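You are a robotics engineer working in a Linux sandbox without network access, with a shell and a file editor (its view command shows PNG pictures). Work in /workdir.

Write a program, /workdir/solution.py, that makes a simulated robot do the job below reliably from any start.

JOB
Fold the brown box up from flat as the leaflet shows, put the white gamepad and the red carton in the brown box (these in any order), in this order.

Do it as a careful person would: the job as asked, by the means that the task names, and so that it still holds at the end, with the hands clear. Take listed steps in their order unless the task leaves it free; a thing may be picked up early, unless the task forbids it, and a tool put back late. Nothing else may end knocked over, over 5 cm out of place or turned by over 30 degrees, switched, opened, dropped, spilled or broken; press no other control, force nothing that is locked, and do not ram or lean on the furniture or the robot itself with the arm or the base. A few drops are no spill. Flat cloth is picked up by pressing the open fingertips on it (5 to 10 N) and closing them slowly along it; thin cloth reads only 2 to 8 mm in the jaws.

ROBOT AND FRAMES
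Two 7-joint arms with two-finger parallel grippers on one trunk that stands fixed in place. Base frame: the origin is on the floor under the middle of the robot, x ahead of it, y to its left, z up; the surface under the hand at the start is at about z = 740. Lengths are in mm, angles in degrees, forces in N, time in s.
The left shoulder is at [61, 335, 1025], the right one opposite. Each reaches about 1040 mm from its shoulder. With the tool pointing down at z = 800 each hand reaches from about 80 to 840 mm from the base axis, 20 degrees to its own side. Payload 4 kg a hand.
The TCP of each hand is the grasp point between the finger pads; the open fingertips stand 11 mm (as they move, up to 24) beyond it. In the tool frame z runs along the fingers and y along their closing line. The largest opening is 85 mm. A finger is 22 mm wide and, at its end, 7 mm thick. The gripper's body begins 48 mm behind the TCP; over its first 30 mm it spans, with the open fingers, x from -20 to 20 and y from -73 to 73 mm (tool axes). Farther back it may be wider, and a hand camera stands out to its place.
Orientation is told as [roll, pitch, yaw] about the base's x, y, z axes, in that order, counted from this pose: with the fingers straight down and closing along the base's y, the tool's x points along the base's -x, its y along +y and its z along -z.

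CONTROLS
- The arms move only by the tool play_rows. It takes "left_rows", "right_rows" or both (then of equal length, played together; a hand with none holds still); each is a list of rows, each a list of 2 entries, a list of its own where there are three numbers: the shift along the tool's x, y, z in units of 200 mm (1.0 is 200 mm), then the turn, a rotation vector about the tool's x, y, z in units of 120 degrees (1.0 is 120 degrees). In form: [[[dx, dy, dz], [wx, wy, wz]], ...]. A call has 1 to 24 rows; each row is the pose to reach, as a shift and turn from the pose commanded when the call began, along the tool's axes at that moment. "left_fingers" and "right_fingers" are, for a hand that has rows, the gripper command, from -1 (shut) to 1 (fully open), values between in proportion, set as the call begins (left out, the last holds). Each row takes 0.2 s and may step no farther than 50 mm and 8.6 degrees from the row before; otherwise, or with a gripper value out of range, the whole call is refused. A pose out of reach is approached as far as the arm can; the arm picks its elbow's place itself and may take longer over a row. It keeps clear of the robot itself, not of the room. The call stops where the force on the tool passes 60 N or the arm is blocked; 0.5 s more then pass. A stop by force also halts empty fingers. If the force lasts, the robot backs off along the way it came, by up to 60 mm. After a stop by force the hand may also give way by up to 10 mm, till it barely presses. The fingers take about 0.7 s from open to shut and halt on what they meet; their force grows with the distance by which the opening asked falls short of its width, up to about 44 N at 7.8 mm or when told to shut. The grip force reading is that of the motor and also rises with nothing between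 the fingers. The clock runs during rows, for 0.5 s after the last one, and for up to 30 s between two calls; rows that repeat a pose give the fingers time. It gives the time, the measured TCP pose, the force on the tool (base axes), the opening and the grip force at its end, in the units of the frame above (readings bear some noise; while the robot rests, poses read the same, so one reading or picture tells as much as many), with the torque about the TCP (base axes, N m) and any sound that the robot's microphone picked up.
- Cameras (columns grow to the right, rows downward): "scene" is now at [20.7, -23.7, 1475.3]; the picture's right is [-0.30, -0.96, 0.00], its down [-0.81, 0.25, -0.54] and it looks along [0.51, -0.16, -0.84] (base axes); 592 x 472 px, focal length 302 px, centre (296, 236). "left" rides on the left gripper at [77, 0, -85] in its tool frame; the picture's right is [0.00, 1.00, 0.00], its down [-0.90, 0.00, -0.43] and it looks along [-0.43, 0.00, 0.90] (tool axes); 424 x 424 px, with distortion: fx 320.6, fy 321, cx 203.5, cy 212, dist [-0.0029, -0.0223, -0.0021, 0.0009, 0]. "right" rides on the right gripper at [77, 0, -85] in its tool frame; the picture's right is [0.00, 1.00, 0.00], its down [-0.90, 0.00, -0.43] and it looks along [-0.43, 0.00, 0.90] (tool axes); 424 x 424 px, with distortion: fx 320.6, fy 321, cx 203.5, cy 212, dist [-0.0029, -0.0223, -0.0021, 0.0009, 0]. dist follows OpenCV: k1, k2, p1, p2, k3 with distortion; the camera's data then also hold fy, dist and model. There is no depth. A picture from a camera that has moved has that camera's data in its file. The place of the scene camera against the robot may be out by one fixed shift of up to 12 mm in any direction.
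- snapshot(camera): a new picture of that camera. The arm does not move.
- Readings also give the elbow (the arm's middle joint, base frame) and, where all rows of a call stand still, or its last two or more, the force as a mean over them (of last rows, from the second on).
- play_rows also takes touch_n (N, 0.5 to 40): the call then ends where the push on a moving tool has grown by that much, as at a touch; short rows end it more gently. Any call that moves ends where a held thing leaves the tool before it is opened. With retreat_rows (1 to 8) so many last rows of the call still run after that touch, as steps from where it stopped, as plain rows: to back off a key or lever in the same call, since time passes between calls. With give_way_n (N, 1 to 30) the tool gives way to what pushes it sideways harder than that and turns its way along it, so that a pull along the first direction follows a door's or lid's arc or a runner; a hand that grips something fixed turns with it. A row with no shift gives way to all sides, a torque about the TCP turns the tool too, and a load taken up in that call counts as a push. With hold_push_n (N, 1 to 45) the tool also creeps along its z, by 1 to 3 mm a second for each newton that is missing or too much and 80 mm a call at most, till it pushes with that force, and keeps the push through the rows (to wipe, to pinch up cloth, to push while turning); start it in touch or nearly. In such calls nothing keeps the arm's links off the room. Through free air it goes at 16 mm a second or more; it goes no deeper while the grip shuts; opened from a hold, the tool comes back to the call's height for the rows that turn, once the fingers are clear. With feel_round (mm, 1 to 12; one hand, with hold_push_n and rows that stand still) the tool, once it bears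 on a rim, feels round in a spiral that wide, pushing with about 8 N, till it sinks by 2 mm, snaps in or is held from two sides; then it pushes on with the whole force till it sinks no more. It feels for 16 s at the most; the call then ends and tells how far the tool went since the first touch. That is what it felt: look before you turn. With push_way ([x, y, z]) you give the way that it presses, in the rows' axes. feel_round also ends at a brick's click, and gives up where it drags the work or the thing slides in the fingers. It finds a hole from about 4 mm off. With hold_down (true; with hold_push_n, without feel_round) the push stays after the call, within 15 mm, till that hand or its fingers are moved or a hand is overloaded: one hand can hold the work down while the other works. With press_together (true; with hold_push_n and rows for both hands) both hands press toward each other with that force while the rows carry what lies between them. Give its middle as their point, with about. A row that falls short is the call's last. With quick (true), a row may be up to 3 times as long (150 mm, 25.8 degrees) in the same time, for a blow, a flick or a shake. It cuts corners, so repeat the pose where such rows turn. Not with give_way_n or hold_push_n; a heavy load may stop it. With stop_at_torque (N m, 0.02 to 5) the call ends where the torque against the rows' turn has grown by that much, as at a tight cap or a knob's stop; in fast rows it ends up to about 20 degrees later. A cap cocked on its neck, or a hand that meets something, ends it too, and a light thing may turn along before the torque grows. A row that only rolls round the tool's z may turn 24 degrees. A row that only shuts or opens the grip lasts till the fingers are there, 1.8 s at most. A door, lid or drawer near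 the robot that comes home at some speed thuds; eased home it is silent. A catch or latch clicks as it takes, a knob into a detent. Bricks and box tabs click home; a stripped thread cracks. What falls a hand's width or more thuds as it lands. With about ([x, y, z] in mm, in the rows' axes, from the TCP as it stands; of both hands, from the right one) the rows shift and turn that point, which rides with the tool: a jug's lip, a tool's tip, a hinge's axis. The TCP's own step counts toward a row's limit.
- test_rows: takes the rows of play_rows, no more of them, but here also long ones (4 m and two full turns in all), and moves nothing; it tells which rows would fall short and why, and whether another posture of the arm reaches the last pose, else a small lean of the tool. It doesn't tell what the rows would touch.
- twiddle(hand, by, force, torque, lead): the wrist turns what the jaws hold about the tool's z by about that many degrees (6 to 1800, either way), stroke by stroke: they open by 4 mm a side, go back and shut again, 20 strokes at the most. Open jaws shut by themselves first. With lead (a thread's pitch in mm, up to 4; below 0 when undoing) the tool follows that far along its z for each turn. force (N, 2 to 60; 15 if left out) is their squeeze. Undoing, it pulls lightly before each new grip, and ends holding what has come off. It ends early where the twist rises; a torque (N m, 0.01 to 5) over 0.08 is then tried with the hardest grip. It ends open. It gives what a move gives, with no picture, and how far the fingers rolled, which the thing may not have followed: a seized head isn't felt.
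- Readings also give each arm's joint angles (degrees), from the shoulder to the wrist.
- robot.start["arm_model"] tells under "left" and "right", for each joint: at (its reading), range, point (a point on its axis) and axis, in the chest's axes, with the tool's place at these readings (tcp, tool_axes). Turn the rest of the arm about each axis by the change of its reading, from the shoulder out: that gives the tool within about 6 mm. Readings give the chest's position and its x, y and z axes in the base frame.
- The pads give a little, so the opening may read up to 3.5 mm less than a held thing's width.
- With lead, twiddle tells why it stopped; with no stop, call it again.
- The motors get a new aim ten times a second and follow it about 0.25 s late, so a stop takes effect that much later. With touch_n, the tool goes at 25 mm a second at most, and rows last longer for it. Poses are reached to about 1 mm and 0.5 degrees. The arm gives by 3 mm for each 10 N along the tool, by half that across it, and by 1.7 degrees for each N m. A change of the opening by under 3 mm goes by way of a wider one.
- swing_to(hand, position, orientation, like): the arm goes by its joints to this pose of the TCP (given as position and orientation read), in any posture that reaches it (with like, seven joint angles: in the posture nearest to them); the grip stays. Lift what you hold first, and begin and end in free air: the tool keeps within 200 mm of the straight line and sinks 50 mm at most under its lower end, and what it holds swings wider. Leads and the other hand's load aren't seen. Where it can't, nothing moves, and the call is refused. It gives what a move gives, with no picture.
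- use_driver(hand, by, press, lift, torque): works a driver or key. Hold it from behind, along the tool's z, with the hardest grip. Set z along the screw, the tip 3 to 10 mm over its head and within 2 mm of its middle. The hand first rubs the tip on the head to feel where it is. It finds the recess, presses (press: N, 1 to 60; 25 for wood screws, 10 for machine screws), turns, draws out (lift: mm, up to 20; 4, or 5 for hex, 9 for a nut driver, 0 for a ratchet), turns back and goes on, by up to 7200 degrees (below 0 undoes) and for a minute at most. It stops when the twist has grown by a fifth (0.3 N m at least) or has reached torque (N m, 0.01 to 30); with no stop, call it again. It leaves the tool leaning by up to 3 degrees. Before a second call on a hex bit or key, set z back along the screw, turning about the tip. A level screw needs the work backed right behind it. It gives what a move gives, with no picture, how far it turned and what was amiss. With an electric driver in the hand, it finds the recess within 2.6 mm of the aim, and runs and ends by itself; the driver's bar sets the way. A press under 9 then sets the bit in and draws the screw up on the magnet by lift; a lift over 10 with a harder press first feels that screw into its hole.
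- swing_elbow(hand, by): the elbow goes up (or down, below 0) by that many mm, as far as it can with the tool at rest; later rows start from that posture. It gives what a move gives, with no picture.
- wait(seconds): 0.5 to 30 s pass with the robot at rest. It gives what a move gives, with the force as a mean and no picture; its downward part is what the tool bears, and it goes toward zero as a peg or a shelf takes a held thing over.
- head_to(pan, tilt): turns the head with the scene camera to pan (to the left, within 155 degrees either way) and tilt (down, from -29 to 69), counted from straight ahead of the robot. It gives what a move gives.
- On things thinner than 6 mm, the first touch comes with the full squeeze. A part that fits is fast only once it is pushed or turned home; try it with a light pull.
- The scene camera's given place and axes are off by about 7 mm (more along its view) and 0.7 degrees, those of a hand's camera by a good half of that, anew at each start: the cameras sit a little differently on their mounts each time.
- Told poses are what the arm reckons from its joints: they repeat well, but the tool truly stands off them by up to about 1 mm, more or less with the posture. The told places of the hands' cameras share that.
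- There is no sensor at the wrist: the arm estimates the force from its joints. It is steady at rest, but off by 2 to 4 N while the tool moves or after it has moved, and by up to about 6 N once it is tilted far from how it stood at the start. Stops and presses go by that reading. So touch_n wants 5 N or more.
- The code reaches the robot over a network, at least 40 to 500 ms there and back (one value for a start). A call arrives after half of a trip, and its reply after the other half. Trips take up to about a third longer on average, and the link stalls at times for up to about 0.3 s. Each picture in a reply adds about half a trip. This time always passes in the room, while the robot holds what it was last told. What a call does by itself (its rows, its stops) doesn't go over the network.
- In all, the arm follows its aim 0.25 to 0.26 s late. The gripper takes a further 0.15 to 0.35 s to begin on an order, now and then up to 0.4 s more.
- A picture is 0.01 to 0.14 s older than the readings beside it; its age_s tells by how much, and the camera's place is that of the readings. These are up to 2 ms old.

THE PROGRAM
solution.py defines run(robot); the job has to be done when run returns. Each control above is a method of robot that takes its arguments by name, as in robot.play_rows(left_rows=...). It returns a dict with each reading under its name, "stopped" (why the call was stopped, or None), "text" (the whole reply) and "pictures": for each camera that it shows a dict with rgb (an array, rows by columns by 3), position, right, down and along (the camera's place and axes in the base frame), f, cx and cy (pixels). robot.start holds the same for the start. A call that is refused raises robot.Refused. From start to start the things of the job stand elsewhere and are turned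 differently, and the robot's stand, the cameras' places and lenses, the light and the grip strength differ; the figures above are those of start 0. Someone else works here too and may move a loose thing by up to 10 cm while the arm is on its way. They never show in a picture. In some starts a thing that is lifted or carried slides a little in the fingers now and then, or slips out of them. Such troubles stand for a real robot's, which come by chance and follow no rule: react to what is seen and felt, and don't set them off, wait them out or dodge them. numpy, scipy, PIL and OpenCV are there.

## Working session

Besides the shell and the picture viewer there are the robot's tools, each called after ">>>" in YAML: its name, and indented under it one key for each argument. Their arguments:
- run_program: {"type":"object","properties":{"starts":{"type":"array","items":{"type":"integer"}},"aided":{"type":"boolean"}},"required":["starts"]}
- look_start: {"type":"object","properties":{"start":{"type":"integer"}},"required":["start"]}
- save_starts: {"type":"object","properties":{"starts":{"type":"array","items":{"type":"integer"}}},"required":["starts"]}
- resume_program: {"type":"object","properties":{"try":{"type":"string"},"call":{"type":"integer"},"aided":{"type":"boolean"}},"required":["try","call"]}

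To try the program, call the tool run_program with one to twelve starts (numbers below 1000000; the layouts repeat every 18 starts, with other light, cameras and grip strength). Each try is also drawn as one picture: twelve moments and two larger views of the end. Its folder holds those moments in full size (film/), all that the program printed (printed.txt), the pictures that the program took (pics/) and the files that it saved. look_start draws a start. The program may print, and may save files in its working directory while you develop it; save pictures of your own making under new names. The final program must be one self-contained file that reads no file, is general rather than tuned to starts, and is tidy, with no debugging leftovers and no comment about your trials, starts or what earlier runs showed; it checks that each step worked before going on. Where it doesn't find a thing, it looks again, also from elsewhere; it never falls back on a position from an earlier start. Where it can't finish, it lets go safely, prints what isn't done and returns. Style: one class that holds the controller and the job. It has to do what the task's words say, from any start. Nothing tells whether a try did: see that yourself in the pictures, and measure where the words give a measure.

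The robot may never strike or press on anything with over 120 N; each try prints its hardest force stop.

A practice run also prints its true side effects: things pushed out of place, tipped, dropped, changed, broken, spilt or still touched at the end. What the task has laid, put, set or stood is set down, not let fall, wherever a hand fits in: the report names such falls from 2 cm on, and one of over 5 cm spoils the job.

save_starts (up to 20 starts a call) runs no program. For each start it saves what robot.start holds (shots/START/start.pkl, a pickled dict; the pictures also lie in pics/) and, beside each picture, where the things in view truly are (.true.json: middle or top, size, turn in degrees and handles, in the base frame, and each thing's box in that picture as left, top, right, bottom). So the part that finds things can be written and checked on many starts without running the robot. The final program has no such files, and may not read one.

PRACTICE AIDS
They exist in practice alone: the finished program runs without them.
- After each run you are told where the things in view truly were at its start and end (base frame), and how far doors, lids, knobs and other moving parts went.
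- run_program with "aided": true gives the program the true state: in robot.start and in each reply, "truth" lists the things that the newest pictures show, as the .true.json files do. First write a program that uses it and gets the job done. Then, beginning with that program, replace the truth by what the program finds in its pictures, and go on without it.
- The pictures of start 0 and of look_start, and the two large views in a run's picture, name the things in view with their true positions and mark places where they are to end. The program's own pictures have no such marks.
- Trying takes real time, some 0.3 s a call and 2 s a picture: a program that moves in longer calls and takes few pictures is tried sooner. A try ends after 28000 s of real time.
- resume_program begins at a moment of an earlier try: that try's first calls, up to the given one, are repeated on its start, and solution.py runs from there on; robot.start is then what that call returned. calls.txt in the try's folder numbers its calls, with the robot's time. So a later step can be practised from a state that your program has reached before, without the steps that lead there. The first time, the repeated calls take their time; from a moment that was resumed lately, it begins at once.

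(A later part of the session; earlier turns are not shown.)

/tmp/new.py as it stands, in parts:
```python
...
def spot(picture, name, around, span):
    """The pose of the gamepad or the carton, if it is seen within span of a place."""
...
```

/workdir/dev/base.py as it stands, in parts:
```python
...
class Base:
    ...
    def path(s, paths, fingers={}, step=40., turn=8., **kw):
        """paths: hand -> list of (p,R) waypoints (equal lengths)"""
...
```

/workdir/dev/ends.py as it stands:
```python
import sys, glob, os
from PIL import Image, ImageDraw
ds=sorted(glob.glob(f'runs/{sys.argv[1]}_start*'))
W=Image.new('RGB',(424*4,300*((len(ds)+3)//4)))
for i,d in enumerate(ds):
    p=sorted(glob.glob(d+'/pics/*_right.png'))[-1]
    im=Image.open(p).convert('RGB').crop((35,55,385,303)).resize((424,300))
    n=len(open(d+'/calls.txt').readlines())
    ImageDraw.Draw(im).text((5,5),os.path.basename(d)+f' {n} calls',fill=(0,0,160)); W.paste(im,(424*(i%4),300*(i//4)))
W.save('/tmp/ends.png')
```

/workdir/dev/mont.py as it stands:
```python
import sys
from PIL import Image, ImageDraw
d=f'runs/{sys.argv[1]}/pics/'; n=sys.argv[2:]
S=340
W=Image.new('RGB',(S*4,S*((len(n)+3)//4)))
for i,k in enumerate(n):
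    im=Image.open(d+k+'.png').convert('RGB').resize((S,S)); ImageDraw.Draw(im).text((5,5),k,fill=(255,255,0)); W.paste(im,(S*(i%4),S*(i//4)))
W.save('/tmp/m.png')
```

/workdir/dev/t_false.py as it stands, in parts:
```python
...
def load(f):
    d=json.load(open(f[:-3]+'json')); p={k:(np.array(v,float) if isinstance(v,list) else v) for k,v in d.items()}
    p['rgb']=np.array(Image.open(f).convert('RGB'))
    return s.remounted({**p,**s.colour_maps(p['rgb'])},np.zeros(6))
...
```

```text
truly, parts that move: brown box left inner wall turns from 90 (shut) to 0 (open) degrees: 0 at the start, -0.1 to 110.6 on the way, 87.3 at the end; brown box right outer wall turns from 90 (shut) to 0 (open) degrees: 0 at the start, 0 to 90.4 on the way, 89.6 at the end; brown box left wall top turns from 90 (shut) to 0 (open) degrees: 0 at the start, 0 to 98.8 on the way, 92.1 at the end; brown box right front ear turns from 90 (shut) to 0 (open) degrees: 0 at the start, -27.9 to 158.8 on the way, 89.6 at the end; brown box right wall top turns from 90 (shut) to 0 (open) degrees: 0 at the start, 0 to 99 on the way, 92.1 at the end; brown box front wall turns from 90 (shut) to 0 (open) degrees: 0 at the start, 0 to 147 on the way, 87.2 at the end; brown box left outer wall turns from 90 (shut) to 0 (open) degrees: 0 at the start, 0 to 90.4 on the way, 89.6 at the end; brown box right inner wall turns from 90 (shut) to 0 (open) degrees: 0 at the start, 0 to 111 on the way, 87.2 at the end
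Done: the box is folded up and both things lie in it.
```

```bash
cd /workdir && cmp solution.py dev/v059/solution.py && cmp solution.py runs/060_start3018/solution.py && echo "solution.py = tested v059" && python3 dev/ends.py 060 && for d in runs/060_*; do echo -n "$(grep -c head_to $d/calls.txt) "; done; echo; python3 - <<'E'
ab={'play_rows':'p','snapshot':'S','swing_to':'w','wait':'W','head_to':'H'}
q=[l.split() for l in open('runs/060_start267894/calls.txt')]; print(''.join(ab[l[-1]]+(f'{l[0]} ' if l[-1]=='snapshot' else '') for l in q))
E
grep -n "#" solution.py | grep -v -- "-----" | cut -c1-140 | sed 's/  */ /g'; grep -c "^class " solution.py; grep -n "print(" solution.py | cut -c1-100
```

```text
solution.py = tested v059
3 4 3 3 3 3 3 3 3 3 3 3 
wwHS4 pwS7 wS9 pwS12 wS14 pwpppS20 pwpppppWppwS32 ppppS37 pwpppppWppwS49 ppwpppS56 pwppWppwS65 pwppWppS73 ppwpwppppS83 pwppWppwS92 pwppWppS100 pwpppwS107 pwpppwS114 ppppS119 pwpppppwS128 ppppS133 pwppppppppppppppppS152 ppwpwppppS162 pwpppppwS171 ppppS176 pwppppppppppppppppS195 ppwwpwS202 HS204 pwS207 ppppwS213 pS215 HS217 pwS220 ppS223 ppppppwS231 HS233 pwS236 ppS239 ppppppwS247 pw
26:TIP = 24.2 # shut fingertips beyond the TCP
27:PAD_X, PAD_Y = 11.0, 7.0 # half width and thickness of a fingertip
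28:HAND_Y = 70.0 # half width of the open hand
32:HALF_X, HALF_Y = 66.5, 108.3 # hinges of the long walls and of the ends
33:EAR_Y = 104.8 # hinges of the ears
34:ROOM_Y = 100.0 # half the inside length of the finished box
36:EAR = ((2.5, 0), (2.5, 57.7), (6, 61.2), (43.5, 61.2), (56, 37.2), (59, 0)) # (up, out from the hinge)
40:PROPPED = 32 # the pitch of a gamepad with one end on the rim
393: self.views = {} # each hand's last picture of the box
394: self.holder = None # the hand that holds the box down
395: self.stance = None # where and how it does so
396: self.carried = None # the aim at which the thing in the right hand was picked up
399: self.contents = {} # the things last seen in the box
641: force = min(38, 31 / np.linalg.norm(self.pushing(side, touch, way) - touch)) # more lag counts as blocked
670: elif attempt: # the other hand may have been in the way
695: if far or out < 4.5: # else the fingers have caught on the table's own edge
723: else: # at the near wall there is room to push nearly in line with the holding hand
788: push = -sx * (8, 9.5, 7)[attempt % 3] # a harder one turns the box under the holding hand
808: if self.box["roll", sy] > 60: # bent already: the outer finger pushes, the inner one passes over
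820: for _ in range(2): # card that slides in the fingers ends a call early
1
1058:                print(f"Left the {name} for now: {trouble}")
1069:                print("Stopped:", trouble)
1072:        print("Not done: " + "; ".join(undone) if undone else "Done: the box is folded up and b
```

View /tmp/ends.png

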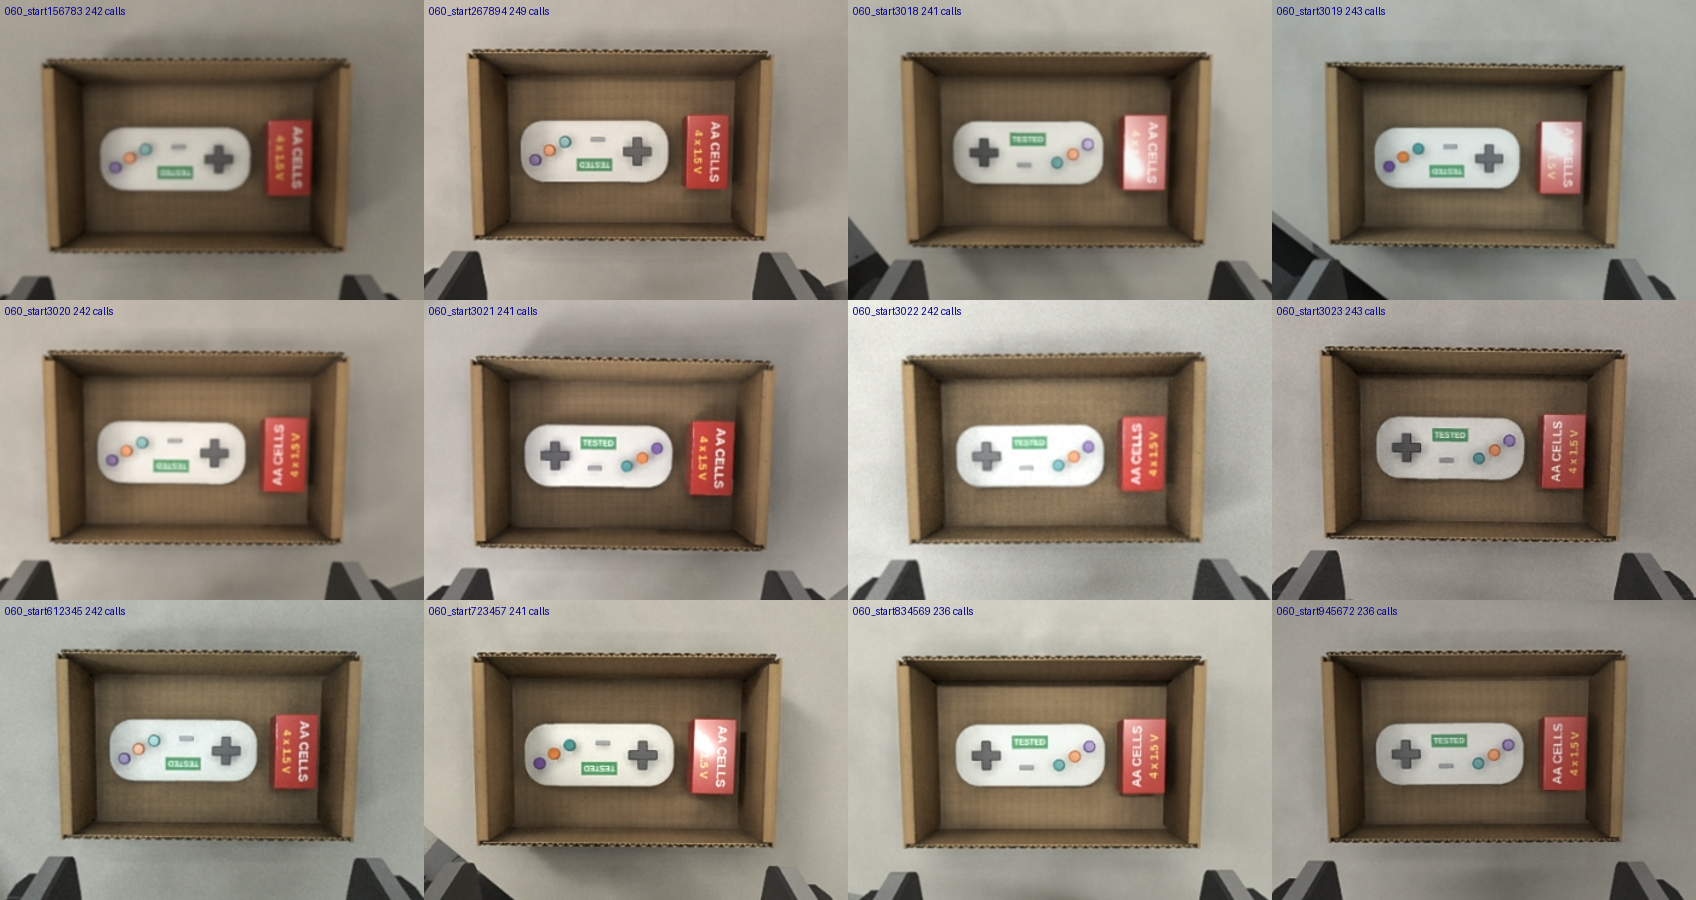

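```bash
cd /workdir && L=$(ls runs/060_start267894/pics/*.png | xargs -n1 basename | sed 's/.png//' | tail -12 | head -7); echo $L; cp solution.py /tmp/new.py; python3 - $L <<'E'
import sys,json,numpy as np
sys.path.insert(0,'dev'); import t_false as t
for k in sys.argv[1:]:
    g=t.s.spot(t.load(f'runs/060_start267894/pics/{k}.png'),t.s.GAMEPAD,{'x':464,'y':-344},150)
    print(k,g and [round(g[n],1) for n in('x','y','yaw','score')])
E
set -- $L; python3 dev/mont.py 060_start267894 $1 $2 $5 $6; sed -n '207,213p' runs/060_start267894/calls.txt
```

```text
242_scene 245_right 251_right 253_right 255_scene 258_right 261_right
242_scene [np.float64(484.6), np.float64(-352.2), 137.0, 0.8]
245_right [np.float64(469.0), np.float64(-344.3), 137.0, 0.8]
251_right None
253_right None
255_scene [np.float64(533.2), np.float64(-356.4), 138.0, 0.8]
258_right [np.float64(516.2), np.float64(-348.7), 138.0, 0.9]
261_right None
207 515.9 s snapshot
208 519.1 s play_rows
209 522.5 s play_rows
210 523.7 s play_rows
211 525.2 s play_rows
212 528.3 s swing_to
213 528.5 s snapshot
```

View /tmp/m.png

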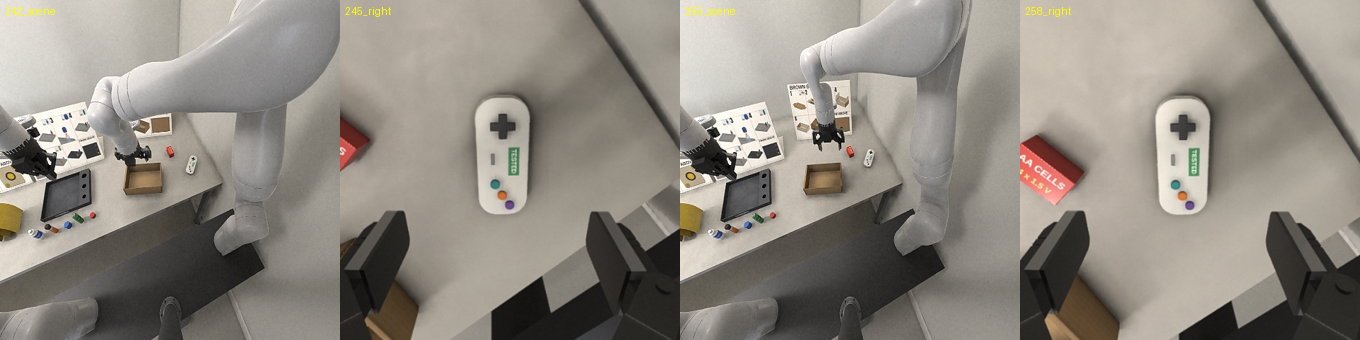

